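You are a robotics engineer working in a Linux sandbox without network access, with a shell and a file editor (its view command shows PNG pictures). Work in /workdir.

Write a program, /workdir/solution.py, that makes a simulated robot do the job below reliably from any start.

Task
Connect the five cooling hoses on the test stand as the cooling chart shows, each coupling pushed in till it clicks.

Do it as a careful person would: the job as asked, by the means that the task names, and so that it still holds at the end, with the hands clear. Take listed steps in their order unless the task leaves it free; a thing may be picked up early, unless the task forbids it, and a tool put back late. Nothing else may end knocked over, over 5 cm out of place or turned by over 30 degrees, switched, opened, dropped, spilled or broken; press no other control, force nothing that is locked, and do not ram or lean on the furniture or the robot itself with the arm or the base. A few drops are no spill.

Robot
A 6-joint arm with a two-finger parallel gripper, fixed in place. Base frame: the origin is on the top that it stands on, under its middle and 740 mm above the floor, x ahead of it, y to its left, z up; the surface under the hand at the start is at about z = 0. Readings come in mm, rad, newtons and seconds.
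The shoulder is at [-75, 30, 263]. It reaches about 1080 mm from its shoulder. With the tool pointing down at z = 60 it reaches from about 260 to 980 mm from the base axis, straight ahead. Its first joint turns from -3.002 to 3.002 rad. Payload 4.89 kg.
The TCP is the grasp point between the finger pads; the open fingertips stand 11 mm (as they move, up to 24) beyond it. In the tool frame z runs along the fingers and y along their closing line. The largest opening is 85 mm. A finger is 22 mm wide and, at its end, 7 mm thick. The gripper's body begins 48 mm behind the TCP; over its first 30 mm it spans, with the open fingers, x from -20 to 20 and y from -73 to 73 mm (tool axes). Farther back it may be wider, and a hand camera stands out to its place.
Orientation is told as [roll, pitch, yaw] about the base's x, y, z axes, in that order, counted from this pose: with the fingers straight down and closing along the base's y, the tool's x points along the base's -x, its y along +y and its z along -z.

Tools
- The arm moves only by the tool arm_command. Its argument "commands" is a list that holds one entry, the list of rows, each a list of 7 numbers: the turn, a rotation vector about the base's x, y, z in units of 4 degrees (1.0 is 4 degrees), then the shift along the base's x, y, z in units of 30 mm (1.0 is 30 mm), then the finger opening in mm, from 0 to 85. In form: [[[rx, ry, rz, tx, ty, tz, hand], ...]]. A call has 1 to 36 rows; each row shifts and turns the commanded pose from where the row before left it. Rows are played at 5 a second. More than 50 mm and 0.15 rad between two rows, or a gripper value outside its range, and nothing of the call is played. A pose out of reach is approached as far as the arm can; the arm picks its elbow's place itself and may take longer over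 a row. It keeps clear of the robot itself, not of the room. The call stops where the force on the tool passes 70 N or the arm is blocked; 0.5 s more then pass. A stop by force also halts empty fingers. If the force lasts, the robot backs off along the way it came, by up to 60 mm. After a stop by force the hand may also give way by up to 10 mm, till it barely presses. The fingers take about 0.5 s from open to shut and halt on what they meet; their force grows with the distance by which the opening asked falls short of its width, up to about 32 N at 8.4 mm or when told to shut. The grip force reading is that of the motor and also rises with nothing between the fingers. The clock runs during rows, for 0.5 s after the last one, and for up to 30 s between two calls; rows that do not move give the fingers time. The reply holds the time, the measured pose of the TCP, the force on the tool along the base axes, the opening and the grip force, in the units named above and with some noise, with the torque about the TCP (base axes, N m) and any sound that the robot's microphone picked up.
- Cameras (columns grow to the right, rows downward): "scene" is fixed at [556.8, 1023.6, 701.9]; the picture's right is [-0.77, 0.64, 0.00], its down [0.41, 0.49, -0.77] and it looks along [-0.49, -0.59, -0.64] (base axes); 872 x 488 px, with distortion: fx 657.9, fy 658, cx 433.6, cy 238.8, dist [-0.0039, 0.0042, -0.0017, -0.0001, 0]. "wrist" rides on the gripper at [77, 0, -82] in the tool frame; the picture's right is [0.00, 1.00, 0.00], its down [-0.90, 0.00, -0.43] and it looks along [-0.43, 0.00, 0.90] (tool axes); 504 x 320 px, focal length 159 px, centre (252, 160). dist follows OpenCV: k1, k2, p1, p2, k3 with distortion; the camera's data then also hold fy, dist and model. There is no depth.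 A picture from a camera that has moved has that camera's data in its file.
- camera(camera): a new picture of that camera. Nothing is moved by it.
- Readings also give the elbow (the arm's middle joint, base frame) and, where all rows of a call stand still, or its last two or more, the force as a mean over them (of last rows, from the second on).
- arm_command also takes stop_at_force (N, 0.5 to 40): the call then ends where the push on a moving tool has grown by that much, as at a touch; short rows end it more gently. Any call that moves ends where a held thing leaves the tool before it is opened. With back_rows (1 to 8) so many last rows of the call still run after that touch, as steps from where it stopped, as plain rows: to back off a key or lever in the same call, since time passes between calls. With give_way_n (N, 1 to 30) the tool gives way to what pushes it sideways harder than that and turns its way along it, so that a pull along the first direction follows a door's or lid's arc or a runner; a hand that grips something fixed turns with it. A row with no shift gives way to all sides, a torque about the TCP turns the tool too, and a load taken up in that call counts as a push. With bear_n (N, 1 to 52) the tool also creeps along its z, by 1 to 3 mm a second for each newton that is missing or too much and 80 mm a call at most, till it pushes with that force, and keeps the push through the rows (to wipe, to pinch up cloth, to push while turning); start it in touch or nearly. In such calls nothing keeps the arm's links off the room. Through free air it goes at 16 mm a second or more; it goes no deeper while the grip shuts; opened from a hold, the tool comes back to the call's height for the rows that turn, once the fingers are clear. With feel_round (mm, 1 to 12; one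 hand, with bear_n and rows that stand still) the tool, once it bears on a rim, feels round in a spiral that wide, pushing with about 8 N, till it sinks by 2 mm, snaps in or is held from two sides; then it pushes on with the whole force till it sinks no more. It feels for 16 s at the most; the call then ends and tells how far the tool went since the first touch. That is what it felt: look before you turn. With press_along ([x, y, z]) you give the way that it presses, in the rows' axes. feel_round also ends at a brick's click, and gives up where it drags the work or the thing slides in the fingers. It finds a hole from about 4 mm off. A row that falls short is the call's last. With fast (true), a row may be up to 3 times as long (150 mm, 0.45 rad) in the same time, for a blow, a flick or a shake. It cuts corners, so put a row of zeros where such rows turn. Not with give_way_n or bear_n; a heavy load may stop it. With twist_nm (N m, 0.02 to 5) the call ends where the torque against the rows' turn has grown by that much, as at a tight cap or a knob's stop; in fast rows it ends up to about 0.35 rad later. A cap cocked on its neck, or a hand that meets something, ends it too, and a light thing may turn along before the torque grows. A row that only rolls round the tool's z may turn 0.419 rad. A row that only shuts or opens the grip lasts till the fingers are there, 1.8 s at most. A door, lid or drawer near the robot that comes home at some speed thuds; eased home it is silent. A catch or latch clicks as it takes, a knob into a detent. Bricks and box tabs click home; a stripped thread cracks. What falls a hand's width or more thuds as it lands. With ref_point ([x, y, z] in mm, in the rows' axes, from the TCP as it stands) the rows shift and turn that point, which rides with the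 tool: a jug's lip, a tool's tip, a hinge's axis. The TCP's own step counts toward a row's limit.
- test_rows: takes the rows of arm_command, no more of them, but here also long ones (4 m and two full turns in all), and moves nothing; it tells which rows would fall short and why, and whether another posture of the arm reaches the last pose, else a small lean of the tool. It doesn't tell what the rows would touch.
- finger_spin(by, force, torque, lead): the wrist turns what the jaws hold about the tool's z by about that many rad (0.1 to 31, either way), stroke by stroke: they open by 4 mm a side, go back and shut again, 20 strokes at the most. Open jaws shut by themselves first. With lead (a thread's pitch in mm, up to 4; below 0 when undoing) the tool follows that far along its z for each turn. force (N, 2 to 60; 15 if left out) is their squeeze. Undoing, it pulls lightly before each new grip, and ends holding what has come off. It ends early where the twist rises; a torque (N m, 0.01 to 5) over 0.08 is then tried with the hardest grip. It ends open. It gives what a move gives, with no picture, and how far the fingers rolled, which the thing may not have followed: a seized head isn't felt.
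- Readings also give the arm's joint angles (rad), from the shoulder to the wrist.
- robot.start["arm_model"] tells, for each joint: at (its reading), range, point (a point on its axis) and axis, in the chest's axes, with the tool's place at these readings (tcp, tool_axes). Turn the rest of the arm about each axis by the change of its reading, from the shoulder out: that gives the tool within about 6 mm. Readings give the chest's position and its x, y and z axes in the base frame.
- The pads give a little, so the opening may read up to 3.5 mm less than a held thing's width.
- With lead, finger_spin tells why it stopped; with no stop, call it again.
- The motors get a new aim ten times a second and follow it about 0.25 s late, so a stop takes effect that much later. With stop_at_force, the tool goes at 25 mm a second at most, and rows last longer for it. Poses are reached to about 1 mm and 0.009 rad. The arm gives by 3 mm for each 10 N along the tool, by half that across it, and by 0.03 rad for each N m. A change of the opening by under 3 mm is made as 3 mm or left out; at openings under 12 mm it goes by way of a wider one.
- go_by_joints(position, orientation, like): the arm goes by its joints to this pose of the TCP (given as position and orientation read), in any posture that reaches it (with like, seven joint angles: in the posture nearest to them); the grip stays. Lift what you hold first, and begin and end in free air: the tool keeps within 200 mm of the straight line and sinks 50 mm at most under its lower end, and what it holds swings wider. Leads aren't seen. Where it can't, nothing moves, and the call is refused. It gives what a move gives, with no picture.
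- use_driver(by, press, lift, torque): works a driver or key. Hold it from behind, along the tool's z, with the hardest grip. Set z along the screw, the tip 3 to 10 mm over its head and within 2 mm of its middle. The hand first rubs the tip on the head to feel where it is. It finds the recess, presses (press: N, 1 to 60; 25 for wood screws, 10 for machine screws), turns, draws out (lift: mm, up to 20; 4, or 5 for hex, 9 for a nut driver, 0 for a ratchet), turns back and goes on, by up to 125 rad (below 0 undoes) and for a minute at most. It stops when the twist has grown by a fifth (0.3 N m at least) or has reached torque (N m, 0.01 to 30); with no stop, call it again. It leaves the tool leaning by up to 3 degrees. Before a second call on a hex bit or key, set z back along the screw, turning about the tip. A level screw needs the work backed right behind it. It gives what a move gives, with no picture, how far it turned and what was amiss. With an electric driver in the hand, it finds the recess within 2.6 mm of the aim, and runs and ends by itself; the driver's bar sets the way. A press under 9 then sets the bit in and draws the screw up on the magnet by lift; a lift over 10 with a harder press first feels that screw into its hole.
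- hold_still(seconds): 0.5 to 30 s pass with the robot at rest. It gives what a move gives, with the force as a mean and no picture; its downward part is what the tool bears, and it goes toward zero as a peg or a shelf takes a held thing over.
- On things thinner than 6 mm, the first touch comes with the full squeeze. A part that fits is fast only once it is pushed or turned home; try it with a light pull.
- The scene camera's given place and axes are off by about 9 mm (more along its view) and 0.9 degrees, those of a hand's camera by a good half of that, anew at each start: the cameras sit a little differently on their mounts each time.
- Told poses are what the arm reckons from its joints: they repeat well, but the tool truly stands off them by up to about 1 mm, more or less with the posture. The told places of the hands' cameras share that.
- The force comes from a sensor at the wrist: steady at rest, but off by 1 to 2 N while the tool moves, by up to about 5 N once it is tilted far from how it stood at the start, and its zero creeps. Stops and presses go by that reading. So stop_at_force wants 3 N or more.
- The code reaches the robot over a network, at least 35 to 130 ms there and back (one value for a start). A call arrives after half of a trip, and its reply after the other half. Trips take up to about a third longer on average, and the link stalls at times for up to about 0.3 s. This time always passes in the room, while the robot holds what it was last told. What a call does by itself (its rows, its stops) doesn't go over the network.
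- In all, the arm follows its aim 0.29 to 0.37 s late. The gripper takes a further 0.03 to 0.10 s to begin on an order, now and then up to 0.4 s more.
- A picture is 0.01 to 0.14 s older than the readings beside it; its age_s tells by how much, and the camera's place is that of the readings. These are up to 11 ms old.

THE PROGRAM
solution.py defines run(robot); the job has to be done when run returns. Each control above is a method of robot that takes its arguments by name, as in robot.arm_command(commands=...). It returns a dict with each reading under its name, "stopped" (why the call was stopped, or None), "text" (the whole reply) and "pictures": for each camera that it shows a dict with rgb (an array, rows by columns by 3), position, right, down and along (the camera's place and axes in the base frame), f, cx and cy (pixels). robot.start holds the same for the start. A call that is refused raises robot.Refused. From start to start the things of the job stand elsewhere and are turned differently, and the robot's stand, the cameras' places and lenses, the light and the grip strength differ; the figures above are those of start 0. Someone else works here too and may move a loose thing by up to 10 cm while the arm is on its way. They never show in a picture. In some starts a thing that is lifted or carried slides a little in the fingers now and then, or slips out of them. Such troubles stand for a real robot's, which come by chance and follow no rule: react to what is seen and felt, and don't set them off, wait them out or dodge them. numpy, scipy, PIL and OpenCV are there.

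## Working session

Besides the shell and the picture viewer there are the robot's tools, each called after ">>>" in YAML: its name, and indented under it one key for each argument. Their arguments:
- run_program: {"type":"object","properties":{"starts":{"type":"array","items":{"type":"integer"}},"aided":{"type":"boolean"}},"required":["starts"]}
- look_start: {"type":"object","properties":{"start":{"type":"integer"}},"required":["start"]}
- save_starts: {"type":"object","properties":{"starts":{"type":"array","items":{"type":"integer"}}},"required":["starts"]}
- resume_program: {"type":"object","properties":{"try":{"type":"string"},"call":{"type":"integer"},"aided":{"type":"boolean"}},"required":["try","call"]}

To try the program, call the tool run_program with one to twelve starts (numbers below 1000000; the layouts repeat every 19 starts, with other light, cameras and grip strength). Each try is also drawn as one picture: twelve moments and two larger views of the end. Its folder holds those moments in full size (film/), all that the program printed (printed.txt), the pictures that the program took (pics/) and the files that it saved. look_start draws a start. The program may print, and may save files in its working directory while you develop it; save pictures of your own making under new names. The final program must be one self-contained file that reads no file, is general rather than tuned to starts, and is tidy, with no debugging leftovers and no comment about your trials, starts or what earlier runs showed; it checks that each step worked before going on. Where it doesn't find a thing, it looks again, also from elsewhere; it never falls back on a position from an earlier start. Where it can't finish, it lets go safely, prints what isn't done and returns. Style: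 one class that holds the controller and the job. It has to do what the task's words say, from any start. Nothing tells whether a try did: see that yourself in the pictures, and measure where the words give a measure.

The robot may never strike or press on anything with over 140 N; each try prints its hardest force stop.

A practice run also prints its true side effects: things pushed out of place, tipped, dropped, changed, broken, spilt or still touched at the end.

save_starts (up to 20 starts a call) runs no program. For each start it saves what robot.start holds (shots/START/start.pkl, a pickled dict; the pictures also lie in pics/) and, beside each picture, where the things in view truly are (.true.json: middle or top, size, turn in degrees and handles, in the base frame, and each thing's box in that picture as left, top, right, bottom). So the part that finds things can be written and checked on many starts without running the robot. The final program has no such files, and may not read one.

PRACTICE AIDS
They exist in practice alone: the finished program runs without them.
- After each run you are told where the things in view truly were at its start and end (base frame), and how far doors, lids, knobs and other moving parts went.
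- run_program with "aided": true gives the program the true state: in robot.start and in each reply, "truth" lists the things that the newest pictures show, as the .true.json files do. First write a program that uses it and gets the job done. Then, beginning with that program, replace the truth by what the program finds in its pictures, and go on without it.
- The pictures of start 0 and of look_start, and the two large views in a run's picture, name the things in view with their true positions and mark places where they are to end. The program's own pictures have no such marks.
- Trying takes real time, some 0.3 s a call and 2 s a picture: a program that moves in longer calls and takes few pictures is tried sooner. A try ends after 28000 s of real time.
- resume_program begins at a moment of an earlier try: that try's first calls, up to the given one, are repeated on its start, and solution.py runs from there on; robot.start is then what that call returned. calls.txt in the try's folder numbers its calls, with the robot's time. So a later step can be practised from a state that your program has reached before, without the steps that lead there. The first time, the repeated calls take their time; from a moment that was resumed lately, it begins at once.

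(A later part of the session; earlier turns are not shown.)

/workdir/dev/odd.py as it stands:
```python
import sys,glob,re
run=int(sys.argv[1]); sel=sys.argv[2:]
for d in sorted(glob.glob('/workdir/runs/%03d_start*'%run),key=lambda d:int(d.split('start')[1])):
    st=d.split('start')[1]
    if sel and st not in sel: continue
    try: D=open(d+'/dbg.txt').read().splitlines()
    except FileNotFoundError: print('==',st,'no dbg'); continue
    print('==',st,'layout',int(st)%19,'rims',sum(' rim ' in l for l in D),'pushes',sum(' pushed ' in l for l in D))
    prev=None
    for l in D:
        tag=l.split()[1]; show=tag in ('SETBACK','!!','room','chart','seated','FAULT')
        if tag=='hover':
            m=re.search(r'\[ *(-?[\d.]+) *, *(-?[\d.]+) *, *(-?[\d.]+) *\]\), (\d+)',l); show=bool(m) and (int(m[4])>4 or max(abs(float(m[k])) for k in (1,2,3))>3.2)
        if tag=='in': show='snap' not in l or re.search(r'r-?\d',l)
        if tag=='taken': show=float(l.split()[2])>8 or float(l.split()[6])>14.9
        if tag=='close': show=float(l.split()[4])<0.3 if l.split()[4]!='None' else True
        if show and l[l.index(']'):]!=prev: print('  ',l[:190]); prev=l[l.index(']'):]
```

>>> run_program:
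  starts: [57,63,70,74,76,82,89,93]
  aided: true

```text
start 57: the program ran to its end; ended at 819 s after 570 calls; force stops 0; side effects: none; picture: runs/014_start57/film.png
truly, at the start (base frame, mm): blue hose middle [222.0, 350.0, 4.0]; blue coupling middle [323.0, 500.0, 7.0], turned 33.0 degrees; blue coupling middle [132.0, 191.0, 7.0], turned 55.0 degrees; yellow hose middle [137.0, 539.0, 4.0]; yellow coupling middle [246.0, 654.0, 7.0], turned 65.0 degrees; yellow coupling middle [30.0, 424.0, 7.0], turned 63.0 degrees; green hose middle [145.0, 294.0, 6.0]; green coupling middle [313.0, 359.0, 7.0], turned 106.0 degrees; green coupling middle [3.0, 184.0, 7.0], turned -43.0 degrees; white hose middle [-28.0, 470.0, 4.0]; white coupling middle [91.0, 556.0, 7.0], turned 119.0 degrees; white coupling middle [-148.0, 383.0, 7.0], turned 122.0 degrees; red hose middle [48.0, 465.0, 4.0]; red coupling middle [169.0, 602.0, 7.0], turned 56.0 degrees; red coupling middle [-72.0, 328.0, 7.0], turned 51.0 degrees; cooling chart middle [429.0, 314.0, 133.0], turned -142.0 degrees
truly, at the end (base frame, mm): blue hose middle [201.0, 477.0, 148.0]; blue coupling middle [252.0, 536.0, 55.0], turned -50.0 degrees; blue coupling middle [148.0, 433.0, 55.0], turned 156.0 degrees; yellow hose middle [248.0, 525.0, 138.0]; yellow coupling middle [282.0, 566.0, 55.0], turned -53.0 degrees; yellow coupling middle [215.0, 499.0, 55.0], turned 114.0 degrees; green hose middle [138.0, 409.0, 148.0]; green coupling middle [185.0, 470.0, 55.0], turned -118.0 degrees; green coupling middle [82.0, 366.0, 55.0], turned -159.0 degrees; white hose middle [30.0, 310.0, 135.0]; white coupling middle [53.0, 337.0, 56.0], turned -49.0 degrees; white coupling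 middle [16.0, 300.0, 55.0], turned 87.0 degrees; red hose middle [57.0, 331.0, 142.0]; red coupling middle [119.0, 403.0, 55.0], turned -46.0 degrees; red coupling middle [-14.0, 270.0, 55.0], turned 151.0 degrees
All five hoses are connected.

start 63: the program ran to its end; ended at 1119 s after 814 calls; force stops 0; side effects: none; picture: runs/014_start63/film.png
truly, at the start (base frame, mm): blue hose middle [238.0, 345.0, 4.0]; blue coupling middle [330.0, 502.0, 7.0], turned 61.0 degrees; blue coupling middle [146.0, 187.0, 7.0], turned 62.0 degrees; yellow hose middle [14.0, 435.0, 9.0]; yellow coupling middle [149.0, 516.0, 17.0], turned -58.0 degrees; yellow coupling middle [-126.0, 363.0, 7.0], turned 118.0 degrees; green hose middle [109.0, 296.0, 4.0]; green coupling middle [239.0, 424.0, 7.0], turned 55.0 degrees; green coupling middle [-32.0, 181.0, 7.0], turned 39.0 degrees; white hose middle [35.0, 509.0, 4.0]; white coupling middle [142.0, 610.0, 7.0], turned 50.0 degrees; white coupling middle [-73.0, 408.0, 7.0], turned 50.0 degrees; red hose middle [109.0, 513.0, 4.0]; red coupling middle [242.0, 633.0, 7.0], turned 13.0 degrees; red coupling middle [-7.0, 373.0, 7.0], turned 32.0 degrees; cooling chart middle [446.0, 285.0, 133.0], turned -132.0 degrees
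truly, at the end (base frame, mm): blue hose middle [203.0, 476.0, 147.0]; blue coupling middle [252.0, 536.0, 55.0], turned -45.0 degrees; blue coupling middle [148.0, 433.0, 55.0], turned 141.0 degrees; yellow hose middle [252.0, 530.0, 138.0]; yellow coupling middle [282.0, 565.0, 55.0], turned 53.0 degrees; yellow coupling middle [215.0, 499.0, 55.0], turned 84.0 degrees; green hose middle [133.0, 414.0, 148.0]; green coupling middle [185.0, 470.0, 55.0], turned -107.0 degrees; green coupling middle [82.0, 366.0, 55.0], turned -142.0 degrees; white hose middle [42.0, 317.0, 135.0]; white coupling middle [53.0, 337.0, 55.0], turned 2.0 degrees; white coupling middle [15.0, 300.0, 55.0], turned 141.0 degrees; red hose middle [54.0, 335.0, 144.0]; red coupling middle [119.0, 403.0, 55.0], turned -112.0 degrees; red coupling middle [-14.0, 270.0, 56.0], turned -160.0 degrees
Setback: found no coupling that can be taken
Setback: found no coupling that can be taken
Setback: found no coupling that can be taken
Setback: the fingers met something 3 mm before the blue coupling
Setback: no room to take the red coupling
Setback: the fingers did not close on the red coupling alone
All five hoses are connected.

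start 70: the program ran to its end; ended at 827 s after 586 calls; force stops 0; side effects: cw chart is still touched; picture: runs/014_start70/film.png
truly, at the start (base frame, mm): blue hose middle [427.0, -125.0, 4.0]; blue coupling middle [245.0, -130.0, 7.0], turned -172.0 degrees; blue coupling middle [610.0, -120.0, 7.0], turned -173.0 degrees; yellow hose middle [392.0, -379.0, 4.0]; yellow coupling middle [234.0, -387.0, 7.0], turned -145.0 degrees; yellow coupling middle [549.0, -371.0, 7.0], turned -144.0 degrees; green hose middle [427.0, -86.0, 4.0]; green coupling middle [244.0, -90.0, 7.0], turned -171.0 degrees; green coupling middle [609.0, -82.0, 7.0], turned -168.0 degrees; white hose middle [455.0, -335.0, 4.0]; white coupling middle [308.0, -334.0, 7.0], turned -91.0 degrees; white coupling middle [603.0, -337.0, 7.0], turned -88.0 degrees; red hose middle [454.0, -281.0, 4.0]; red coupling middle [272.0, -288.0, 7.0], turned -170.0 degrees; red coupling middle [637.0, -273.0, 7.0], turned -174.0 degrees; cooling chart middle [374.0, 96.0, 133.0], turned 13.0 degrees
truly, at the end (base frame, mm): blue hose middle [317.0, -197.0, 148.0]; blue coupling middle [243.0, -201.0, 55.0], turned 91.0 degrees; blue coupling middle [389.0, -201.0, 55.0], turned -86.0 degrees; yellow hose middle [254.0, -200.0, 138.0]; yellow coupling middle [201.0, -201.0, 55.0], turned 81.0 degrees; yellow coupling middle [295.0, -201.0, 55.0], turned -149.0 degrees; green hose middle [411.0, -192.0, 147.0]; green coupling middle [337.0, -201.0, 55.0], turned 70.0 degrees; green coupling middle [483.0, -201.0, 55.0], turned -86.0 degrees; white hose middle [546.0, -198.0, 135.0]; white coupling middle [525.0, -201.0, 55.0], turned 124.0 degrees; white coupling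 middle [577.0, -201.0, 55.0], turned -75.0 degrees; red hose middle [528.0, -196.0, 143.0]; red coupling middle [431.0, -201.0, 55.0], turned 71.0 degrees; red coupling middle [619.0, -201.0, 55.0], turned -49.0 degrees; cooling chart middle [403.0, 21.0, 154.0], turned 19.0 degrees
All five hoses are connected.

start 74: the program ran to its end; ended at 1198 s after 858 calls; force stops 0; side effects: none; picture: runs/014_start74/film.png
truly, at the start (base frame, mm): blue hose middle [395.0, -119.0, 4.0]; blue coupling middle [213.0, -122.0, 7.0], turned -173.0 degrees; blue coupling middle [578.0, -116.0, 7.0], turned -174.0 degrees; yellow hose middle [377.0, -376.0, 4.0]; yellow coupling middle [219.0, -370.0, 7.0], turned -150.0 degrees; yellow coupling middle [534.0, -382.0, 7.0], turned -149.0 degrees; green hose middle [393.0, -52.0, 4.0]; green coupling middle [211.0, -37.0, 7.0], turned -177.0 degrees; green coupling middle [575.0, -67.0, 7.0], turned -173.0 degrees; white hose middle [494.0, -359.0, 4.0]; white coupling middle [347.0, -347.0, 7.0], turned -94.0 degrees; white coupling middle [641.0, -372.0, 7.0], turned -92.0 degrees; red hose middle [437.0, -300.0, 4.0]; red coupling middle [256.0, -276.0, 7.0], turned 180.0 degrees; red coupling middle [618.0, -325.0, 7.0], turned 176.0 degrees; cooling chart middle [410.0, 114.0, 133.0], turned 2.0 degrees
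truly, at the end (base frame, mm): blue hose middle [316.0, -188.0, 147.0]; blue coupling middle [243.0, -201.0, 55.0], turned 95.0 degrees; blue coupling middle [389.0, -201.0, 55.0], turned -92.0 degrees; yellow hose middle [254.0, -196.0, 138.0]; yellow coupling middle [295.0, -201.0, 55.0], turned -129.0 degrees; green hose middle [410.0, -192.0, 146.0]; green coupling middle [337.0, -201.0, 55.0], turned -101.0 degrees; green coupling middle [483.0, -201.0, 55.0], turned 84.0 degrees; white hose middle [550.0, -196.0, 135.0]; white coupling middle [525.0, -201.0, 55.0], turned 122.0 degrees; white coupling middle [577.0, -201.0, 55.0], turned -83.0 degrees; red hose middle [525.0, -194.0, 142.0]; red coupling middle [431.0, -201.0, 55.0], turned 101.0 degrees; red coupling middle [619.0, -201.0, 55.0], turned -92.0 degrees; cooling chart middle [439.0, 119.0, 133.0], turned 1.0 degrees
Setback: the green coupling slipped out of the fingers
Setback: the green coupling did not click into LOWER OUT
Setback: the green coupling slipped out of the fingers
Setback: the white coupling did not click into INVERTER OUT
All five hoses are connected.

start 76: the program ran to its end; ended at 1101 s after 840 calls; force stops 0; side effects: none; picture: runs/014_start76/film.png
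truly, at the start (base frame, mm): blue hose middle [222.0, 350.0, 4.0]; blue coupling middle [323.0, 500.0, 7.0], turned 33.0 degrees; blue coupling middle [132.0, 191.0, 7.0], turned 55.0 degrees; yellow hose middle [137.0, 539.0, 4.0]; yellow coupling middle [246.0, 654.0, 7.0], turned 65.0 degrees; yellow coupling middle [30.0, 424.0, 7.0], turned 63.0 degrees; green hose middle [145.0, 294.0, 6.0]; green coupling middle [313.0, 359.0, 7.0], turned 106.0 degrees; green coupling middle [3.0, 184.0, 7.0], turned -43.0 degrees; white hose middle [-28.0, 470.0, 4.0]; white coupling middle [91.0, 556.0, 7.0], turned 119.0 degrees; white coupling middle [-148.0, 383.0, 7.0], turned 122.0 degrees; red hose middle [48.0, 465.0, 4.0]; red coupling middle [169.0, 602.0, 7.0], turned 56.0 degrees; red coupling middle [-72.0, 328.0, 7.0], turned 51.0 degrees; cooling chart middle [429.0, 314.0, 133.0], turned -142.0 degrees
truly, at the end (base frame, mm): blue hose middle [203.0, 477.0, 148.0]; blue coupling middle [252.0, 536.0, 55.0], turned -51.0 degrees; blue coupling middle [149.0, 433.0, 55.0], turned 146.0 degrees; yellow hose middle [250.0, 520.0, 137.0]; yellow coupling middle [282.0, 566.0, 55.0], turned -54.0 degrees; yellow coupling middle [215.0, 499.0, 55.0], turned 83.0 degrees; green hose middle [131.0, 413.0, 148.0]; green coupling middle [185.0, 469.0, 55.0], turned -113.0 degrees; green coupling middle [82.0, 367.0, 55.0], turned 156.0 degrees; white hose middle [40.0, 316.0, 135.0]; white coupling middle [52.0, 337.0, 55.0], turned -3.0 degrees; white coupling middle [15.0, 299.0, 56.0], turned 143.0 degrees; red hose middle [54.0, 331.0, 143.0]; red coupling middle [119.0, 403.0, 55.0], turned -53.0 degrees; red coupling middle [-14.0, 270.0, 55.0], turned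 153.0 degrees
Setback: the fingers met something 3 mm before the green coupling
Setback: the fingers met something 4 mm before the green coupling
Setback: no clear way to the green coupling
Setback: the green coupling slipped out of the fingers
All five hoses are connected.

start 82: the program ran to its end; ended at 908 s after 625 calls; force stops 0; side effects: none; picture: runs/014_start82/film.png
truly, at the start (base frame, mm): blue hose middle [238.0, 345.0, 4.0]; blue coupling middle [330.0, 502.0, 7.0], turned 61.0 degrees; blue coupling middle [146.0, 187.0, 7.0], turned 62.0 degrees; yellow hose middle [14.0, 435.0, 9.0]; yellow coupling middle [149.0, 516.0, 17.0], turned -58.0 degrees; yellow coupling middle [-126.0, 363.0, 7.0], turned 118.0 degrees; green hose middle [109.0, 296.0, 4.0]; green coupling middle [239.0, 424.0, 7.0], turned 55.0 degrees; green coupling middle [-32.0, 181.0, 7.0], turned 39.0 degrees; white hose middle [35.0, 509.0, 4.0]; white coupling middle [142.0, 610.0, 7.0], turned 50.0 degrees; white coupling middle [-73.0, 408.0, 7.0], turned 50.0 degrees; red hose middle [109.0, 513.0, 4.0]; red coupling middle [242.0, 633.0, 7.0], turned 13.0 degrees; red coupling middle [-7.0, 373.0, 7.0], turned 32.0 degrees; cooling chart middle [446.0, 285.0, 133.0], turned -132.0 degrees
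truly, at the end (base frame, mm): blue hose middle [202.0, 477.0, 147.0]; blue coupling middle [252.0, 536.0, 55.0], turned -46.0 degrees; blue coupling middle [148.0, 433.0, 55.0], turned 135.0 degrees; yellow hose middle [253.0, 529.0, 137.0]; yellow coupling middle [281.0, 566.0, 55.0], turned 53.0 degrees; yellow coupling middle [215.0, 499.0, 55.0], turned 83.0 degrees; green hose middle [133.0, 410.0, 148.0]; green coupling middle [185.0, 470.0, 55.0], turned -45.0 degrees; green coupling middle [82.0, 366.0, 56.0], turned 135.0 degrees; white hose middle [42.0, 317.0, 135.0]; white coupling middle [53.0, 337.0, 55.0], turned -2.0 degrees; white coupling middle [16.0, 299.0, 55.0], turned 144.0 degrees; red hose middle [51.0, 335.0, 141.0]; red coupling middle [119.0, 403.0, 55.0], turned -1.0 degrees; red coupling middle [-14.0, 270.0, 55.0], turned 83.0 degrees
Setback: the blue coupling slipped out of the fingers
Setback: the green coupling slipped out of the fingers
All five hoses are connected.

start 89: the program ran to its end; ended at 758 s after 543 calls; force stops 0; side effects: none; picture: runs/014_start89/film.png
truly, at the start (base frame, mm): blue hose middle [427.0, -125.0, 4.0]; blue coupling middle [245.0, -130.0, 7.0], turned -172.0 degrees; blue coupling middle [610.0, -120.0, 7.0], turned -173.0 degrees; yellow hose middle [392.0, -379.0, 4.0]; yellow coupling middle [234.0, -387.0, 7.0], turned -145.0 degrees; yellow coupling middle [549.0, -371.0, 7.0], turned -144.0 degrees; green hose middle [427.0, -86.0, 4.0]; green coupling middle [244.0, -90.0, 7.0], turned -171.0 degrees; green coupling middle [609.0, -82.0, 7.0], turned -168.0 degrees; white hose middle [455.0, -335.0, 4.0]; white coupling middle [308.0, -334.0, 7.0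], turned -91.0 degrees; white coupling middle [603.0, -337.0, 7.0], turned -88.0 degrees; red hose middle [454.0, -281.0, 4.0]; red coupling middle [272.0, -288.0, 7.0], turned -170.0 degrees; red coupling middle [637.0, -273.0, 7.0], turned -174.0 degrees; cooling chart middle [374.0, 96.0, 133.0], turned 13.0 degrees
truly, at the end (base frame, mm): blue hose middle [316.0, -197.0, 148.0]; blue coupling middle [243.0, -201.0, 55.0], turned 119.0 degrees; blue coupling middle [389.0, -201.0, 55.0], turned -89.0 degrees; yellow hose middle [254.0, -199.0, 138.0]; yellow coupling middle [201.0, -201.0, 55.0], turned 82.0 degrees; yellow coupling middle [295.0, -201.0, 55.0], turned -152.0 degrees; green hose middle [411.0, -192.0, 147.0]; green coupling middle [337.0, -201.0, 55.0], turned 69.0 degrees; green coupling middle [483.0, -201.0, 55.0], turned -85.0 degrees; white hose middle [547.0, -198.0, 135.0]; white coupling middle [525.0, -201.0, 55.0], turned 146.0 degrees; white coupling middle [577.0, -201.0, 55.0], turned -81.0 degrees; red hose middle [528.0, -195.0, 143.0]; red coupling middle [431.0, -201.0, 55.0], turned 74.0 degrees; red coupling middle [619.0, -201.0, 55.0], turned -57.0 degrees; cooling chart middle [396.0, 54.0, 133.0], turned 22.0 degrees
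The chart is not back in its place.
All five hoses are connected.

start 93: the program ran to its end; ended at 665 s after 509 calls; force stops 0; side effects: none; picture: runs/014_start93/film.png
truly, at the start (base frame, mm): blue hose middle [395.0, -119.0, 4.0]; blue coupling middle [213.0, -122.0, 7.0], turned -173.0 degrees; blue coupling middle [578.0, -116.0, 7.0], turned -174.0 degrees; yellow hose middle [377.0, -376.0, 4.0]; yellow coupling middle [220.0, -370.0, 7.0], turned -150.0 degrees; yellow coupling middle [534.0, -381.0, 7.0], turned -149.0 degrees; green hose middle [393.0, -51.0, 4.0]; green coupling middle [211.0, -37.0, 7.0], turned -177.0 degrees; green coupling middle [575.0, -66.0, 7.0], turned -173.0 degrees; white hose middle [494.0, -359.0, 4.0]; white coupling middle [347.0, -347.0, 7.0], turned -94.0 degrees; white coupling middle [641.0, -371.0, 7.0], turned -92.0 degrees; red hose middle [437.0, -300.0, 4.0]; red coupling middle [256.0, -276.0, 7.0], turned 180.0 degrees; red coupling middle [618.0, -325.0, 7.0], turned 176.0 degrees; cooling chart middle [410.0, 114.0, 133.0], turned 2.0 degrees
truly, at the end (base frame, mm): blue hose middle [317.0, -197.0, 148.0]; blue coupling middle [389.0, -201.0, 55.0], turned -85.0 degrees; yellow hose middle [254.0, -199.0, 138.0]; yellow coupling middle [295.0, -201.0, 55.0], turned -134.0 degrees; green hose middle [410.0, -192.0, 148.0]; green coupling middle [337.0, -201.0, 55.0], turned 70.0 degrees; green coupling middle [483.0, -201.0, 55.0], turned -78.0 degrees; white hose middle [545.0, -199.0, 134.0]; white coupling middle [525.0, -201.0, 55.0], turned 143.0 degrees; white coupling middle [577.0, -201.0, 55.0], turned -82.0 degrees; red hose middle [526.0, -195.0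, 142.0]; red coupling middle [431.0, -201.0, 55.0], turned 104.0 degrees; red coupling middle [619.0, -201.0, 55.0], turned -82.0 degrees; cooling chart middle [439.0, 119.0, 133.0], turned 1.0 degrees
All five hoses are connected.
```

```bash
cd /workdir; export PYTHONPATH=dev:$PYTHONPATH; for s in 70 89; do echo == $s; grep -E 'room|chart|!!' runs/014_start$s/dbg.txt | cut -c1-220; done; python3 dev/odd.py 014 | cut -c1-200 | head -90
```

```text
== 70
[4|6] room [390.59  -2.26   0.22] -56.16 
[11|15] chart held 2.9 [ 1.5 -0.7  1.1] [49.99  0.87 -0.28] 
[13|20] chart slid 2.9 [ 1.5 -0.6  1.3] [-0.34 -1.34  0.01] 
[18|30] room [443.08  -1.39  -0.06] 19.81 
[549|748] chart back [54.63 -2.96 -0.28] 72.86 
[557|766] chart held 2.9 [ 1.7 -1.1  0.9] [-40.97   2.22   0.21] 
[559|770] chart slid 3.2 [ 1.8 -0.6  1.1] [ 1.29 -1.82 -2.09] 
[563] !! the upper arm leant on something, up to 10 N
[564] !! the upper arm leant on something, up to 10 N
[565|787] chart back [-32.34  74.07   0.04] 81.33 
[571|794] chart back [ 75.1  -54.48   0.1 ] 88.72 
[578|807] chart held 2.9 [ 3.1 -0.1  0.6] [-56.33  40.86  -0.08] 
[580|810] chart slid 3.2 [ 2.6 -1.3 -0.2] [ 1.27  0.17 -0.99] 
[586|827] chart back [ 11.61 -33.95   0.11] 36.25 
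== 89
[4|6] room [395.88   6.51   0.22] -55.8 
[11|16] chart held 2.9 [ 1.5 -1.9  6.4] [30.    0.26 -0.29] 
[13|21] chart slid 3.2 [-2.4  4.5  6.5] [-0.55  1.73  1.51] 
[18|30] room [431.47  -2.23  -0.04] 5.88 
[507|686] chart back [29.91 -6.86 -0.24] 45.52 
[515|704] chart held 3.2 [ 0.6 -0.5  3.1] [-22.43   5.14   0.18] 
[517|708] chart slid 3.2 [ 2.5 -2.4  4.3] [ 1.12 -1.51  1.21] 
[521] !! the upper arm leant on something, up to 8 N
[522] !! the upper arm leant on something, up to 7 N
[523|725] chart back [ 94.48 -71.8    0.18] 112.23 
[530|736] chart held 3.2 [0.6 0.2 0. ] [-70.86  53.85  -0.14] 
[532|740] chart slid 3.2 [ 0.6 -0.5  0.3] [0.2  1.23 0.51] 
[536] !! the upper arm leant on something, up to 6 N
[537|750] chart back [-57.68  83.01   0.17] 104.96 
[543|758] chart back [ 35.95 -41.85   0.16] 51.88 
== 57 layout 0 rims 0 pushes 2
   [505|752] FAULT white 2 14 19 [ 313. -109.  151.] 14.4 
   [508|756] hover 14.4 ('err', ([  0.9,  -0.1, -12.5]), 5)
== 63 layout 6 rims 5 pushes 2
   [128|184] SETBACK found no coupling that can be taken 
   [237|324] SETBACK the fingers met something 3 mm before the blue coupling 
   [262|356] taken 8.77 26 86.0 8.0 14.4 0.0 
   [488|687] hover 14.4 ('err', ([-0.2,  0.7, -0.6]), 8)
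   [502|705] in 4.34 4.2/7 6.4/8 6.5/14 7.0/18 7.5/22 8.2/26 13.0/11r3 [ 0.3  2.1 10.6] heard: snap 14.1 
   [587|818] hover 14.1 ('err', ([0.4, 0.3, 0.4]), 5)
   [650|905] SETBACK no room to take the red coupling 
   [690|960] taken 11.28 32 86.0 1.2 12.2 0.0 
   [691|960] SETBACK the fingers did not close on the red coupling alone 
   [745|1027] taken 11.09 32 86.0 1.2 14.4 0.0 
== 70 layout 13 rims 6 pushes 0
   [4|6] room [390.59  -2.26   0.22] -56.16 
   [11|15] chart held 2.9 [ 1.5 -0.7  1.1] [49.99  0.87 -0.28] 
   [13|20] chart slid 2.9 [ 1.5 -0.6  1.3] [-0.34 -1.34  0.01] 
   [18|30] room [443.08  -1.39  -0.06] 19.81 
   [317|446] hover 14.4 ('err', ([-0.1,  1.2,  1.5]), 5)
   [340|474] in 3.5 4.5/3 5.7/7 7.9/4 8.3/11 9.1/16 9.7/22 10.6/26 11.1/27r3 11.3/26r6 11.5/28r9 15.9/14r4 [-2.5  4.3 14.2] heard: snap 14.1 
   [378|532] hover 14.1 ('err', ([-0.1, -3.8,  1.5]), 5)
   [549|748] chart back [54.63 -2.96 -0.28] 72.86 
   [557|766] chart held 2.9 [ 1.7 -1.1  0.9] [-40.97   2.22   0.21] 
   [559|770] chart slid 3.2 [ 1.8 -0.6  1.1] [ 1.29 -1.82 -2.09] 
   [563] !! the upper arm leant on something, up to 10 N
   [565|787] chart back [-32.34  74.07   0.04] 81.33 
   [571|794] chart back [ 75.1  -54.48   0.1 ] 88.72 
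   [578|807] chart held 2.9 [ 3.1 -0.1  0.6] [-56.33  40.86  -0.08] 
   [580|810] chart slid 3.2 [ 2.6 -1.3 -0.2] [ 1.27  0.17 -0.99] 
   [586|827] chart back [ 11.61 -33.95   0.11] 36.25 
== 74 layout 17 rims 26 pushes 0
   [4|6] room [407.41  22.78   0.02] -7.72 
   [11|18] chart held 3.2 [ 0.3 -2.5  0.4] [30.    0.26 -0.01] 
   [13|20] chart slid 2.8 [-6.1 -1.2  1.5] [-1.21  0.83  0.11] 
   [18|30] room [440.32  31.63  -0.  ] 24.1 
   [87] !! heard: thud
   [88|128] FAULT green 2 8 23 [ 268. -133.  288.] 0.0 
   [90|129] SETBACK the green coupling slipped out of the fingers 
   [138|207] hover 14.0 ('err', ([ 0.5, -2.4,  1.5]), 5)
   [241|357] hover 14.0 ('err', ([ -1.5, -10.3,  -4.5]), 6)
   [304|435] SETBACK the green coupling did not click into LOWER OUT 
   [414|607] FAULT green 1 9 15 [274. -81. 103.] 0.0 
   [416|608] SETBACK the green coupling slipped out of the fingers 
   [663|939] hover 14.0 ('err', ([-0.5, -0.4, -0.5]), 15)
   [696|978] in 2.41 2.3/8 3.5/11 4.1/15 5.7/18 6.0/23 6.1/26 7.3/27 7.8/26 7.9/26 8.5/28 9.2/27 10.0/28r-3 10.1/31r-6 10.5/32r-9 10.2/31r-4 10.2/30r-4 [ 0.1 -3.5 30.4]  14.0 
   [741|1033] SETBACK the white coupling did not click into INVERTER OUT 
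   [830|1166] hover 14.5 ('err', ([ 0.5, -2.4,  1.5]), 5)
   [858|1198] chart back [34.95  2.11  0.  ] 34.73 
== 76 layout 0 rims 1 pushes 2
   [104|148] SETBACK the fingers met something 3 mm before the green coupling 
   [146|208] SETBACK the fingers met something 4 mm before the green coupling 
   [526|659] SETBACK no clear way to the green coupling 
   [787|1044] FAULT green 1 9 16 [285. -90. 101.] 0.0 
   [789|1045] SETBACK the green coupling slipped out of the fingers 
== 82 layout 6 rims 2 pushes 1
   [65|96] taken 8.57 22 86.0 2.2 13.9 0.0 
   [68|100] FAULT blue 2 3 6 [25. 87. 47.] 0.0 
   [70|101] SETBACK the blue coupling slipped out of the fingers 
   [116|172] FAULT green 2 5 6 [147.  78.  63.] 0.0 
   [118|173] SETBACK the green coupling slipped out of the fingers 
   [206|311] hover 13.9 ('err', ([-0.5, -0. ,  0.4]), 6)
   [221|330] in 5.45 4.9/3 6.4/4 6.9/10 7.5/14 8.0/17 8.7/23 9.0/24 13.2/12r3 [ 0.1  0.7 12.4] heard: snap 13.9 
   [263|387] taken 8.54 22 86.0 2.2 13.9 0.0 
   [348] !! the forearm leant on something, up to 10 N
   [351] !! the forearm leant on something, up to 11 N
== 89 layout 13 rims 0 pushes 0
   [4|6] room [395.88   6.51   0.22] -55.8 
   [11|16] chart held 2.9 [ 1.5 -1.9  6.4] [30.    0.26 -0.29] 
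   [13|21] chart slid 3.2 [-2.4  4.5  6.5] [-0.55  1.73  1.51] 
   [18|30] room [431.47  -2.23  -0.04] 5.88 
   [507|686] chart back [29.91 -6.86 -0.24] 45.52 
   [515|704] chart held 3.2 [ 0.6 -0.5  3.1] [-22.43   5.14   0.18] 
   [517|708] chart slid 3.2 [ 2.5 -2.4  4.3] [ 1.12 -1.51  1.21] 
   [521] !! the upper arm leant on something, up to 8 N
   [522] !! the upper arm leant on something, up to 7 N
   [523|725] chart back [ 94.48 -71.8    0.18] 112.23 
   [530|736] chart held 3.2 [0.6 0.2 0. ] [-70.86  53.85  -0.14] 
   [532|740] chart slid 3.2 [ 0.6 -0.5  0.3] [0.2  1.23 0.51] 
   [536] !! the upper arm leant on something, up to 6 N
   [537|750] chart back [-57.68  83.01   0.17] 104.96 
   [543|758] chart back [ 35.95 -41.85   0.16] 51.88 
== 93 layout 17 rims 0 pushes 0
   [4|6] room [412.39  22.31   0.02] -4.44 
   [11|17] chart held 3.2 [-0.4 -2.8  1.7] [30.    0.26  0.  ] 
   [13|19] chart slid 2.9 [-5.3 -0.3  3.7] [-0.94  0.24  2.21] 
   [18|29] room [445.39  24.08   0.01] 19.51 
   [509|665] chart back [29.08  0.29 -0.  ] 29.36 
```

View /workdir/runs/014_start70/film.png

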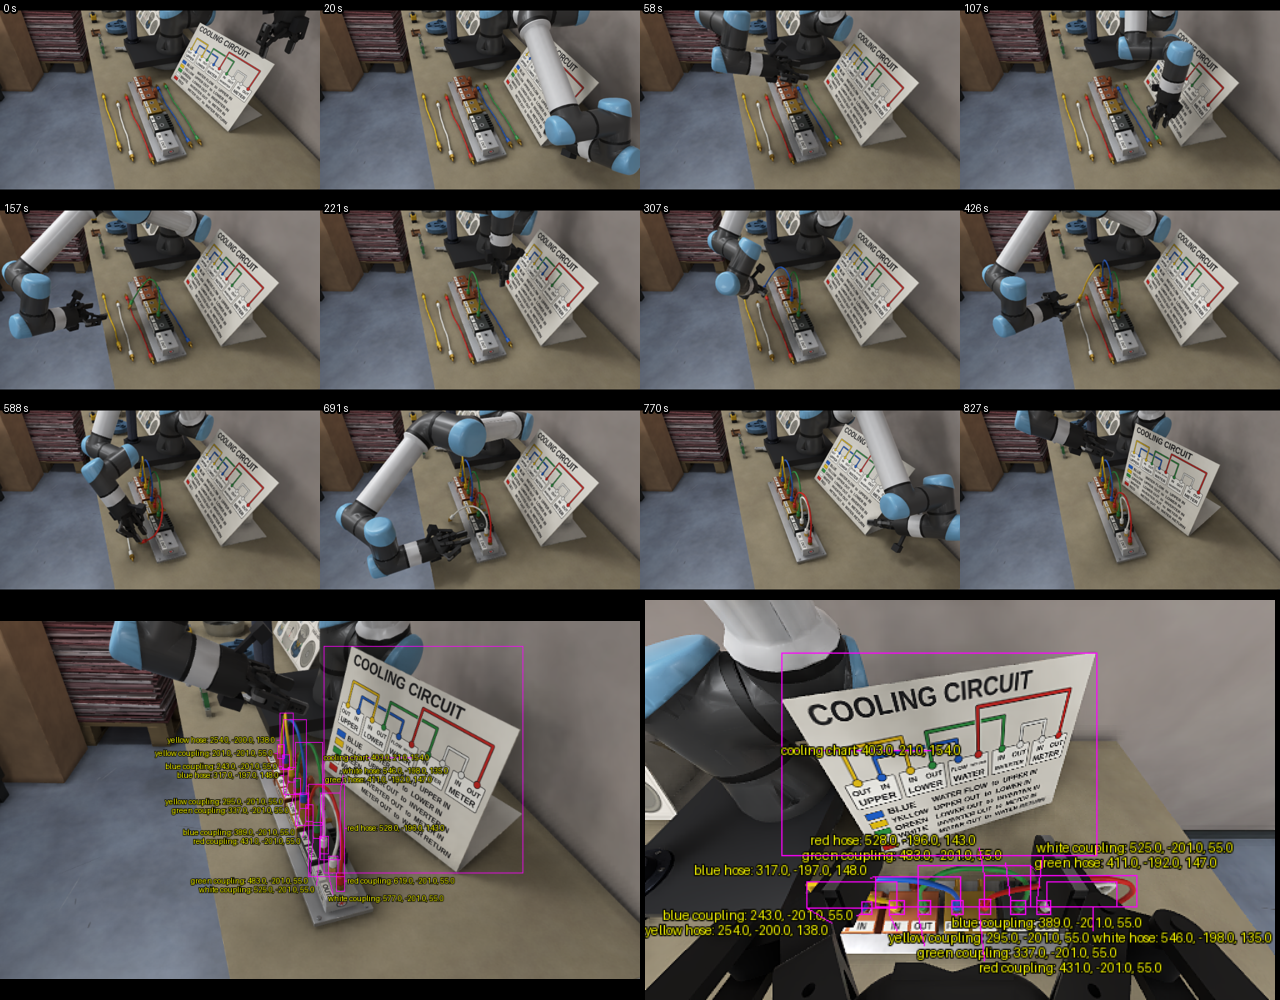

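```bash
cd /workdir; export PYTHONPATH=dev:$PYTHONPATH; cat dev/j3.py dev/pb.py dev/why.py; sed -n '/^\[3[0-6][0-9]/p' runs/014_start82/dbg.txt | cut -c1-220; python3 dev/j3.py 014 82 340 356
```

```text
from u import *
import sys
np.set_printoptions(precision=2, suppress=True, linewidth=200)
run,st=int(sys.argv[1]),int(sys.argv[2]); L=load(run,st)
from core import *
j=HoseJob(Record(start=L[0])); sc=j.make_view(L[0]['pictures']['scene'],False); j.spot_stand(sc)
for o in L:
    if int(sys.argv[3])<=o.get('_n',0)<=int(sys.argv[4]):
        a=o['_args']
        if 'position' in o and o['_call']!='camera':
            j.note(o)
            print(o['_n'],o['_call'],len(a.get('commands',[[]])[0]),{k:v for k,v in a.items() if k!='commands'},'tip',j.on_stand(j.position+23.7*j.rotation[:,2]).round(1),'z',j.rotation[:,2]@j.stand.rotation,'x',j.rotation[:,0]@j.stand.rotation,'F',(j.force@j.stand.rotation).round(1),'w',j.width,o['stopped'] and o['stopped'][:70])
        else: print(o['_n'],o['_call'],a.get('camera',''),o['text'][:60] if o['_call']=='test_rows' else '')
"""playback: python3 dev/pb.py RUN START CALL...  -> dev/state_RUN_START_CALL.pkl (job state just before that call)"""
import sys,pickle,importlib,numpy as np,time
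from u import load
np.set_printoptions(precision=2, suppress=True, linewidth=200)
class End(BaseException): pass
class Playback:
    Refused=RuntimeError
    def __init__(s,L,stops,tag): s.L=L; s.start=L[0]; s.k=0; s.stops=stops; s.tag=tag
    def __getattr__(s,name):
        def call(**k):
            s.k+=1
            if s.k in s.stops:
                d={q:v for q,v in vars(s.job).items() if q!='robot'}
                pickle.dump(d,open('/workdir/dev/state_%s_%d.pkl'%(s.tag,s.k),'wb'))
                if s.k==max(s.stops): raise End
            o=s.L[s.k]
            assert o['_call']==name,(s.k,name,o['_call'])
            return o
        return call
def state(run,st,call,cls):
    from q1 import Fake
    L=load(run,st); j=cls(Fake(L[0])); d=pickle.load(open('/workdir/dev/state_%d_%d_%d.pkl'%(run,st,call),'rb')); d.pop('mount'); d['tried']=[t if isinstance(t,tuple) else (t,np.zeros(3)) for t in d['tried']]; vars(j).update(d); j.update_fixtures(); return j,L
if __name__=='__main__':
    run,st,*stops=map(int,sys.argv[1:]); m=importlib.import_module('sol_%03d'%run)
    r=Playback(load(run,st),stops,'%d_%d'%(run,st)); j=m.HoseJob(m._Spy(r)); r.job=j
    try: j.work()
    except End: print('saved')
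from core import *
import sys
from collections import Counter
def why_not(self,poses,margin=8.0,floor=25.0,obstacles=None,opening=None,arm_margin=6.0):
    obstacles = self.obstacles() if obstacles is None else obstacles
    opening = max(self.opening, 16.0) if opening is None else opening
    boxes, before = self.hand_boxes(opening), None
    for k,pose in enumerate(poses):
        at='@%d/%d'%(k,len(poses))
        posture = self.solve(pose)
        if posture is None: return 'ik'+at
        if (before is not None and np.abs(posture[0] - before).max() > 0.6): return 'jump'+at
        before, links = posture
        if not self.pan_range[0] < before[0] < self.pan_range[1]: return 'pan'+at
        if self.heights(pose, boxes).min() < floor: return 'floor'+at
        _, t, z = self.on_stand(links[:, :3]).T
        if (t + links[:, 3]).max() > WALL - 8: return 'wall'+at
        if (z - links[:, 3] < np.where(t > self.edge - 45, 18, 0)).any(): return 'linkfloor'+at
        low=np.flatnonzero(z - links[:, 3] < 290)
        if self.arm_gap(links,obstacles)<min(margin+2,arm_margin):
            c=[clearance(links[[i]],obstacles) for i in low]; return 'link%d'%(low[np.argmin(c)])+at
        if self.gap(pose, boxes, obstacles) < margin: return 'hand'+at
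    return 'ok'
def spy(j):
    """counts the verdicts of passable by calling line"""
    C=Counter()
    def p(*a,**k):
        r=why_not(j,*a,**k); f=sys._getframe(1); C[(f.f_code.co_name,f.f_lineno,r.split('@')[0])]+=1; return r=='ok'
    j.passable=p; return C
[300] clock 624 cpu 111
[300|442] close blue 0.65 0.66 tilt 31 ('err', ([1.5, 0.7, 1.3]), 34)
[305|449] taken 1.09 32 80.0 8.0 13.9 0.0 
[309|457] hover 13.9 ('err', ([ 0.3, -0.7,  1.4]), 0)
[317|469] in 4.85 5.3/8 7.5/5 8.5/11 9.3/15 10.3/12 14.1/12 [ 0.6 -1.1 12.3] heard: snap 13.9 
[346|497] ends g0.68@478,52,7 g0.68@140,73,7 r0.64@326,-69,7 w0.61@348,-139,7 w0.58@80,-131,9 r0.56@-7,-78,6 0.89 ('green', ([141.,  73.,   8.]), 'grasp') 
[348] !! the forearm leant on something, up to 10 N
[350] clock 723 cpu 127
[351] !! the forearm leant on something, up to 11 N
[355|520] close green 0.77 0.82 tilt 90 ('err', ([ 1.4,  1.1, -0.3]), 90)
[360|528] taken 5.5 26 86.0 2.2 13.9 0.0 
[366|550] hover 14.5 ('err', ([-0. ,  0.7,  2.4]), 1)
340 arm_command 11 {} tip [ 77.5   3.1 226.5] z [ 0.    0.45 -0.89] x [0.01 0.89 0.45] F [-0.4  0.2 -0.5] w 85.1 None
341 camera wrist 
342 test_rows  every row is in reach
343 arm_command 7 {} tip [198.2  87.1 144.9] z [-0.   -0.02 -1.  ] x [ 0.01  1.   -0.02] F [-0.  -0.1  0.1] w 85.1 None
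344 camera wrist 
345 test_rows  every row is in reach
346 test_rows  every row is in reach
347 test_rows  every row is in reach
348 arm_command 19 {} tip [140.  126.8  90.7] z [-0.08 -0.63 -0.77] x [ 1.   -0.06 -0.05] F [ 1.1 -0.2  2.3] w 45.2 None
349 camera wrist 
350 test_rows  every row is in reach
351 arm_command 7 {} tip [ 87.1  75.2 104.3] z [ 0.43 -0.14 -0.89] x [0.9  0.01 0.43] F [-0.1  1.3 -1. ] w 45.2 None
352 camera wrist 
353 test_rows  every row is in reach
354 arm_command 8 {} tip [137.9  71.5 102.7] z [-0.06 -0.13 -0.99] x [ 1.   -0.07 -0.05] F [-0.3 -0.1  0.3] w 26.4 None
355 camera wrist 
356 test_rows  every row is in reach
```

```bash
cd /workdir; head -40 runs/014_start63/dbg.txt | cut -c1-250; echo; grep -v clock runs/014_start76/dbg.txt | cut -c1-250 | head -60
```

```text
[25|34] bearings [281.37 566.37   0.  ] 45.57 [373.06 352.07   3.97] {'blue': [1, 4], 'yellow': [0, 2], 'green': [3, 6], 'white': [7, 8], 'red': [5, 9]} 
[50] clock 94 cpu 24
[66|55] ends g0.67@144,70,7 r0.63@-7,-78,7 y0.58@418,-142,7 g0.56@481,52,6 r0.54@326,-69,7 b0.54@350,168,6 w0.51@81,-131,8 w0.50@350,-140,10 b0.46@23,82,7 -4.68 ('blue', ([23., 82.,  7.]), 'grasp') 
[72|109] close blue 0.56 0.45 tilt 89 ('err', ([ 0.8,  0.8, -0.1]), 90)
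[77|116] taken 7.97 22 86.0 2.2 14.1 0.0 
[83|136] hover 14.1 ('err', ([0.2, 0.8, 0.4]), 1)
[91|147] in 5.91 5.5/3 6.7/5 7.4/8 8.4/14 9.2/18 13.3/11 [-1.8 -0.1 10.7] heard: snap 14.1 
[100] clock 279 cpu 61
[127|184] ends  inf None 
[128|184] SETBACK found no coupling that can be taken 
[150] clock 354 cpu 74
[161|224] ends  inf None 
[162|224] SETBACK found no coupling that can be taken 
[200] clock 425 cpu 85
[210|281] ends  inf None 
[211|281] SETBACK found no coupling that can be taken 
[222|300] ends b0.44@209,-75,22 8.88 ('blue', ([209., -75.,  22.]), 'grasp') 
[231|316] close blue 0.6 0.6 tilt 53 ('err', ([ 0.1,  0.8, -0.1]), 57)
[237|324] SETBACK the fingers met something 3 mm before the blue coupling 
[248|332] ends b0.43@208,-75,20 17.12 ('blue', ([209., -75.,  21.]), 'grasp') 
[250] clock 524 cpu 111
[257|348] close blue 0.57 0.64 tilt 55 ('err', ([-0.3,  0.7,  0.6]), 57)
[262|356] taken 8.77 26 86.0 8.0 14.4 0.0 
[266|364] hover 14.1 ('err', ([-0.1,  0.9,  0.4]), 2)
[275|376] in 2.86 4.1/4 5.2/7 7.6/5 8.6/9 9.4/14 10.2/18 14.1/10 [ 0.3 -0.6 10.3] heard: snap 14.1 
[300] clock 608 cpu 115
[310|403] ends g0.63@143,70,7 r0.61@326,-69,7 g0.61@480,52,6 r0.60@-7,-79,7 y0.56@413,-138,7 w0.54@81,-131,8 w0.51@349,-140,10 -5.29 ('green', ([144.,  70.,   7.]), 'push') 
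[316|444] pushed green 0.0 [0.61 0.23 0.56] 
[343|473] ends g0.68@143,81,7 r0.62@326,-69,7 r0.60@-7,-79,7 g0.59@480,59,6 y0.58@413,-138,8 w0.53@81,-131,8 w0.51@349,-140,11 -4.51 ('green', ([144.,  81.,   7.]), 'grasp') 
[350] clock 736 cpu 159
[352|494] close green 0.64 0.79 tilt 90 ('err', ([ 1. ,  1.1, -0.3]), 91)
[357|501] taken 2.37 26 86.0 3.2 14.4 0.0 
[363|522] hover 14.1 ('err', ([-1.1, -1.3,  0.4]), 2)
[367|529] rim 0.62 ['0.6/8', '0.6/16'] 
[377|540] in 2.06 3.3/4 4.2/7 6.7/5 7.7/10 8.2/14 9.3/19 13.1/10 [ 0.1 -1.  10.4] heard: snap 14.1 
[391|551] ends g0.54@281,-82,25 2.92 ('green', ([282., -82.,  25.]), 'grasp') 
[400] clock 835 cpu 167
[400|564] close green 0.71 0.72 tilt 44 ('err', ([0.9, 1.6, 0.6]), 46)
[405|572] taken 2.69 32 86.0 8.0 14.1 0.0 
[409|581] hover 14.1 ('err', ([-0.8,  1. ,  1.4]), 0)

[25|33] bearings [281.64 565.92   0.  ] 45.43 [370.36 390.51   3.81] {'blue': [1, 4], 'yellow': [0, 2], 'green': [3, 6], 'white': [7, 8], 'red': [5, 9]} 
[56|53] ends g0.69@134,161,7 w0.66@418,-173,8 g0.65@453,72,7 b0.62@29,76,7 w0.61@153,-130,8 r0.61@405,-82,6 b0.58@357,155,7 y0.58@-24,-87,7 y0.55@265,-78,7 r0.44@66,-101,9 -4.67 ('green', ([135., 162.,   7.]), 'push') 
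[62|94] pushed green 0.0 [0.57 0.2  0.53] 
[89|115] ends w0.66@418,-173,8 g0.65@105,106,8 r0.63@405,-82,6 g0.62@440,72,7 b0.61@29,76,7 b0.59@357,155,7 w0.57@153,-131,10 y0.57@-25,-87,7 y0.56@265,-78,7 r0.46@66,-101,9 -4.54 ('green', ([105., 107.,   8.]), 'grasp') 
[98|140] close green 0.75 0.77 tilt 84 ('err', ([1. , 0.3, 0.5]), 89)
[104|148] SETBACK the fingers met something 3 mm before the green coupling 
[131|171] ends g0.67@104,106,8 w0.66@418,-173,9 r0.64@405,-82,6 g0.63@440,72,7 b0.63@29,76,7 w0.61@153,-130,8 y0.60@-25,-87,7 b0.59@357,155,7 y0.56@265,-78,7 r0.44@66,-101,9 3.4 ('green', ([105., 107.,   8.]), 'grasp') 
[140|201] close green 0.74 0.74 tilt 85 ('err', ([1. , 0.4, 0.5]), 89)
[146|208] SETBACK the fingers met something 4 mm before the green coupling 
[192|245] ends g0.72@104,106,7 r0.71@405,-82,7 w0.68@419,-173,8 b0.65@357,155,7 g0.64@440,72,7 y0.60@-25,-87,7 b0.59@29,76,7 y0.55@265,-78,7 w0.45@153,-130,7 r0.44@68,-101,10 4.34 ('white', ([ 419., -173.,    8.]), 'grasp') 
[201|276] close white 0.62 0.71 tilt 89 ('err', ([ 0.6,  0.4, -0.5]), 90)
[206|282] taken 0.91 32 86.0 4.5 14.5 0.0 
[211|298] hover 14.5 ('err', ([-0.1,  0.5, -0.4]), 1)
[218|307] in 4.74 4.8/4 6.2/6 7.1/11 7.6/14 11.2/10 [0.9 1.1 9.7] heard: snap 14.5 
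[232|318] ends w0.63@238,-92,34 4.9 ('white', ([239., -92.,  35.]), 'grasp') 
[241|328] close white 0.59 0.65 tilt 23 ('err', ([ 0.5,  0.4, -0.5]), 27)
[246|333] taken 0.91 32 80.0 8.0 14.1 0.0 
[250|340] hover 14.1 ('err', ([ 0.3, -0.3, -0.4]), 1)
[258|350] in 2.86 3.4/7 5.9/7 6.8/11 7.5/15 8.2/20 12.3/14 [ 0.8 -1.7 13.8] heard: snap 14.1 
[303|384] ends g0.67@104,106,7 r0.67@405,-82,7 g0.64@440,72,7 y0.61@-25,-87,7 b0.60@357,155,7 b0.57@29,76,7 y0.56@265,-78,7 r0.47@65,-101,10 2.98 ('yellow', ([-25., -88.,   7.]), 'grasp') 
[312|412] close yellow 0.6 0.66 tilt 90 ('err', ([1.8, 0.4, 0.1]), 90)
[317|418] taken 2.75 32 86.0 2.2 14.5 0.0 
[322|433] hover 14.1 ('err', ([-0.3,  0.2,  2.6]), 1)
[329|442] in 6.15 8.9/7 9.4/10 10.1/13 10.9/17 14.8/10 [-1.1 -1.8  9.8] heard: snap 14.1 
[343|454] ends y0.61@165,-99,29 1.12 ('yellow', ([ 165., -100.,   30.]), 'grasp') 
[352|463] close yellow 0.64 0.64 tilt 35 ('err', ([0.7, 0.8, 0.7]), 39)
[357|469] taken 1.01 32 80.0 8.0 14.5 0.0 
[361|476] hover 14.1 ('err', ([-0.3, -0.4,  1.6]), 3)
[369|486] in 4.76 5.5/7 7.7/4 8.5/9 9.4/12 10.3/17 14.1/11 [ 0.6 -1.5 11.1] heard: snap 14.1 
[414|520] ends r0.69@405,-83,8 g0.66@440,72,7 r0.65@67,-105,9 b0.62@357,155,7 g0.57@104,106,8 b0.54@29,76,7 0.38 ('red', ([  68., -105.,   10.]), 'grasp') 
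[423|546] close red 0.74 0.74 tilt 90 ('err', ([ 1.1,  0. , -0.1]), 90)
[428|554] taken 0.91 32 86.0 4.5 14.5 0.0 
[433|570] hover 14.5 ('err', ([0.2, 0.4, 0.6]), 1)
[441|580] in 5.84 5.8/3 7.4/6 8.0/8 8.9/14 9.9/20 14.0/10 [-1.   0.5 10.5] heard: snap 14.5 
[455|590] ends r0.75@369,-94,26 1.2 ('red', ([370., -94.,  27.]), 'grasp') 
[464|600] close red 0.76 0.72 tilt 44 ('err', ([0.5, 0.6, 0.8]), 47)
[469|606] taken 1.22 32 80.0 8.0 14.1 0.0 
[473|614] hover 14.1 ('err', ([-0.4, -0.2,  1.6]), 1)
[481|624] in 6.26 6.2/3 7.7/6 8.3/10 9.0/14 9.9/19 14.3/12 [ 0.2 -0.7 12.4] heard: snap 14.1 
[525|659] ends g0.63@440,72,7 b0.60@357,155,7 g0.59@104,106,7 b0.53@29,76,7 11.86 ('green', ([105., 107.,   8.]), 'grasp') 
[526|659] SETBACK no clear way to the green coupling 
[570|712] ends b0.64@29,76,7 g0.64@104,106,8 b0.59@357,155,7 g0.56@440,72,7 17.16 ('blue', ([30., 77.,  7.]), 'push') 
[576|773] pushed blue 0.0 [ 0.55  0.33 -0.19] 
[617|809] ends g0.56@440,72,7 b0.55@-58,74,7 g0.53@104,108,9 b0.53@275,129,7 8.92 ('blue', ([-59.,  74.,   7.]), 'grasp') 
[623|827] close blue 0.69 0.65 tilt 89 ('err', ([ 1.4,  0.3, -0.1]), 90)
[628|832] taken 0.91 32 86.0 4.5 14.5 0.0 
[634|852] hover 14.5 ('err', ([ 0.8, -0.5,  1.6]), 1)
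[642|862] in 6.0 5.8/2 7.2/4 8.2/9 8.6/14 9.4/17 13.8/13 [ 0.4 -1.  13.3] heard: snap 14.5 
[656|873] ends b0.66@189,-95,29 1.03 ('blue', ([190., -96.,  30.]), 'grasp') 
[665|883] close blue 0.65 0.66 tilt 36 ('err', ([1.1, 0.6, 1. ]), 38)
[670|889] taken 1.01 32 80.0 8.0 14.5 0.0 
[674|897] hover 14.1 ('err', ([-0.9,  1. ,  1.6]), 0)
[683|908] in 2.6 4.0/4 5.6/7 7.9/4 8.6/9 9.5/14 10.4/18 14.3/10 [-0.6 -0.2  9.6] heard: snap 14.5 
[723|945] ends g0.64@81,115,7 g0.60@418,75,8 -10.88 ('green', ([ 82., 115.,   7.]), 'grasp') 
[729|962] close green 0.78 0.77 tilt 84 ('err', ([ 0.7,  0.8, -1.2]), 91)
[736|970] taken 1.12 32 86.0 3.2 14.5 0.0 
[742|996] hover 14.1 ('err', ([-1.3, -0.4,  0.6]), 3)
[746|1002] rim 0.53 ['0.5/8', '0.4/16'] 
[755|1011] in 3.72 4.1/6 6.9/6 7.6/11 8.3/14 9.3/19 13.2/11 [-1.  -0.2 10.7] heard: snap 14.1 
[769|1022] ends g0.72@287,-86,24 0.99 ('green', ([288., -87.,  24.]), 'grasp') 
```

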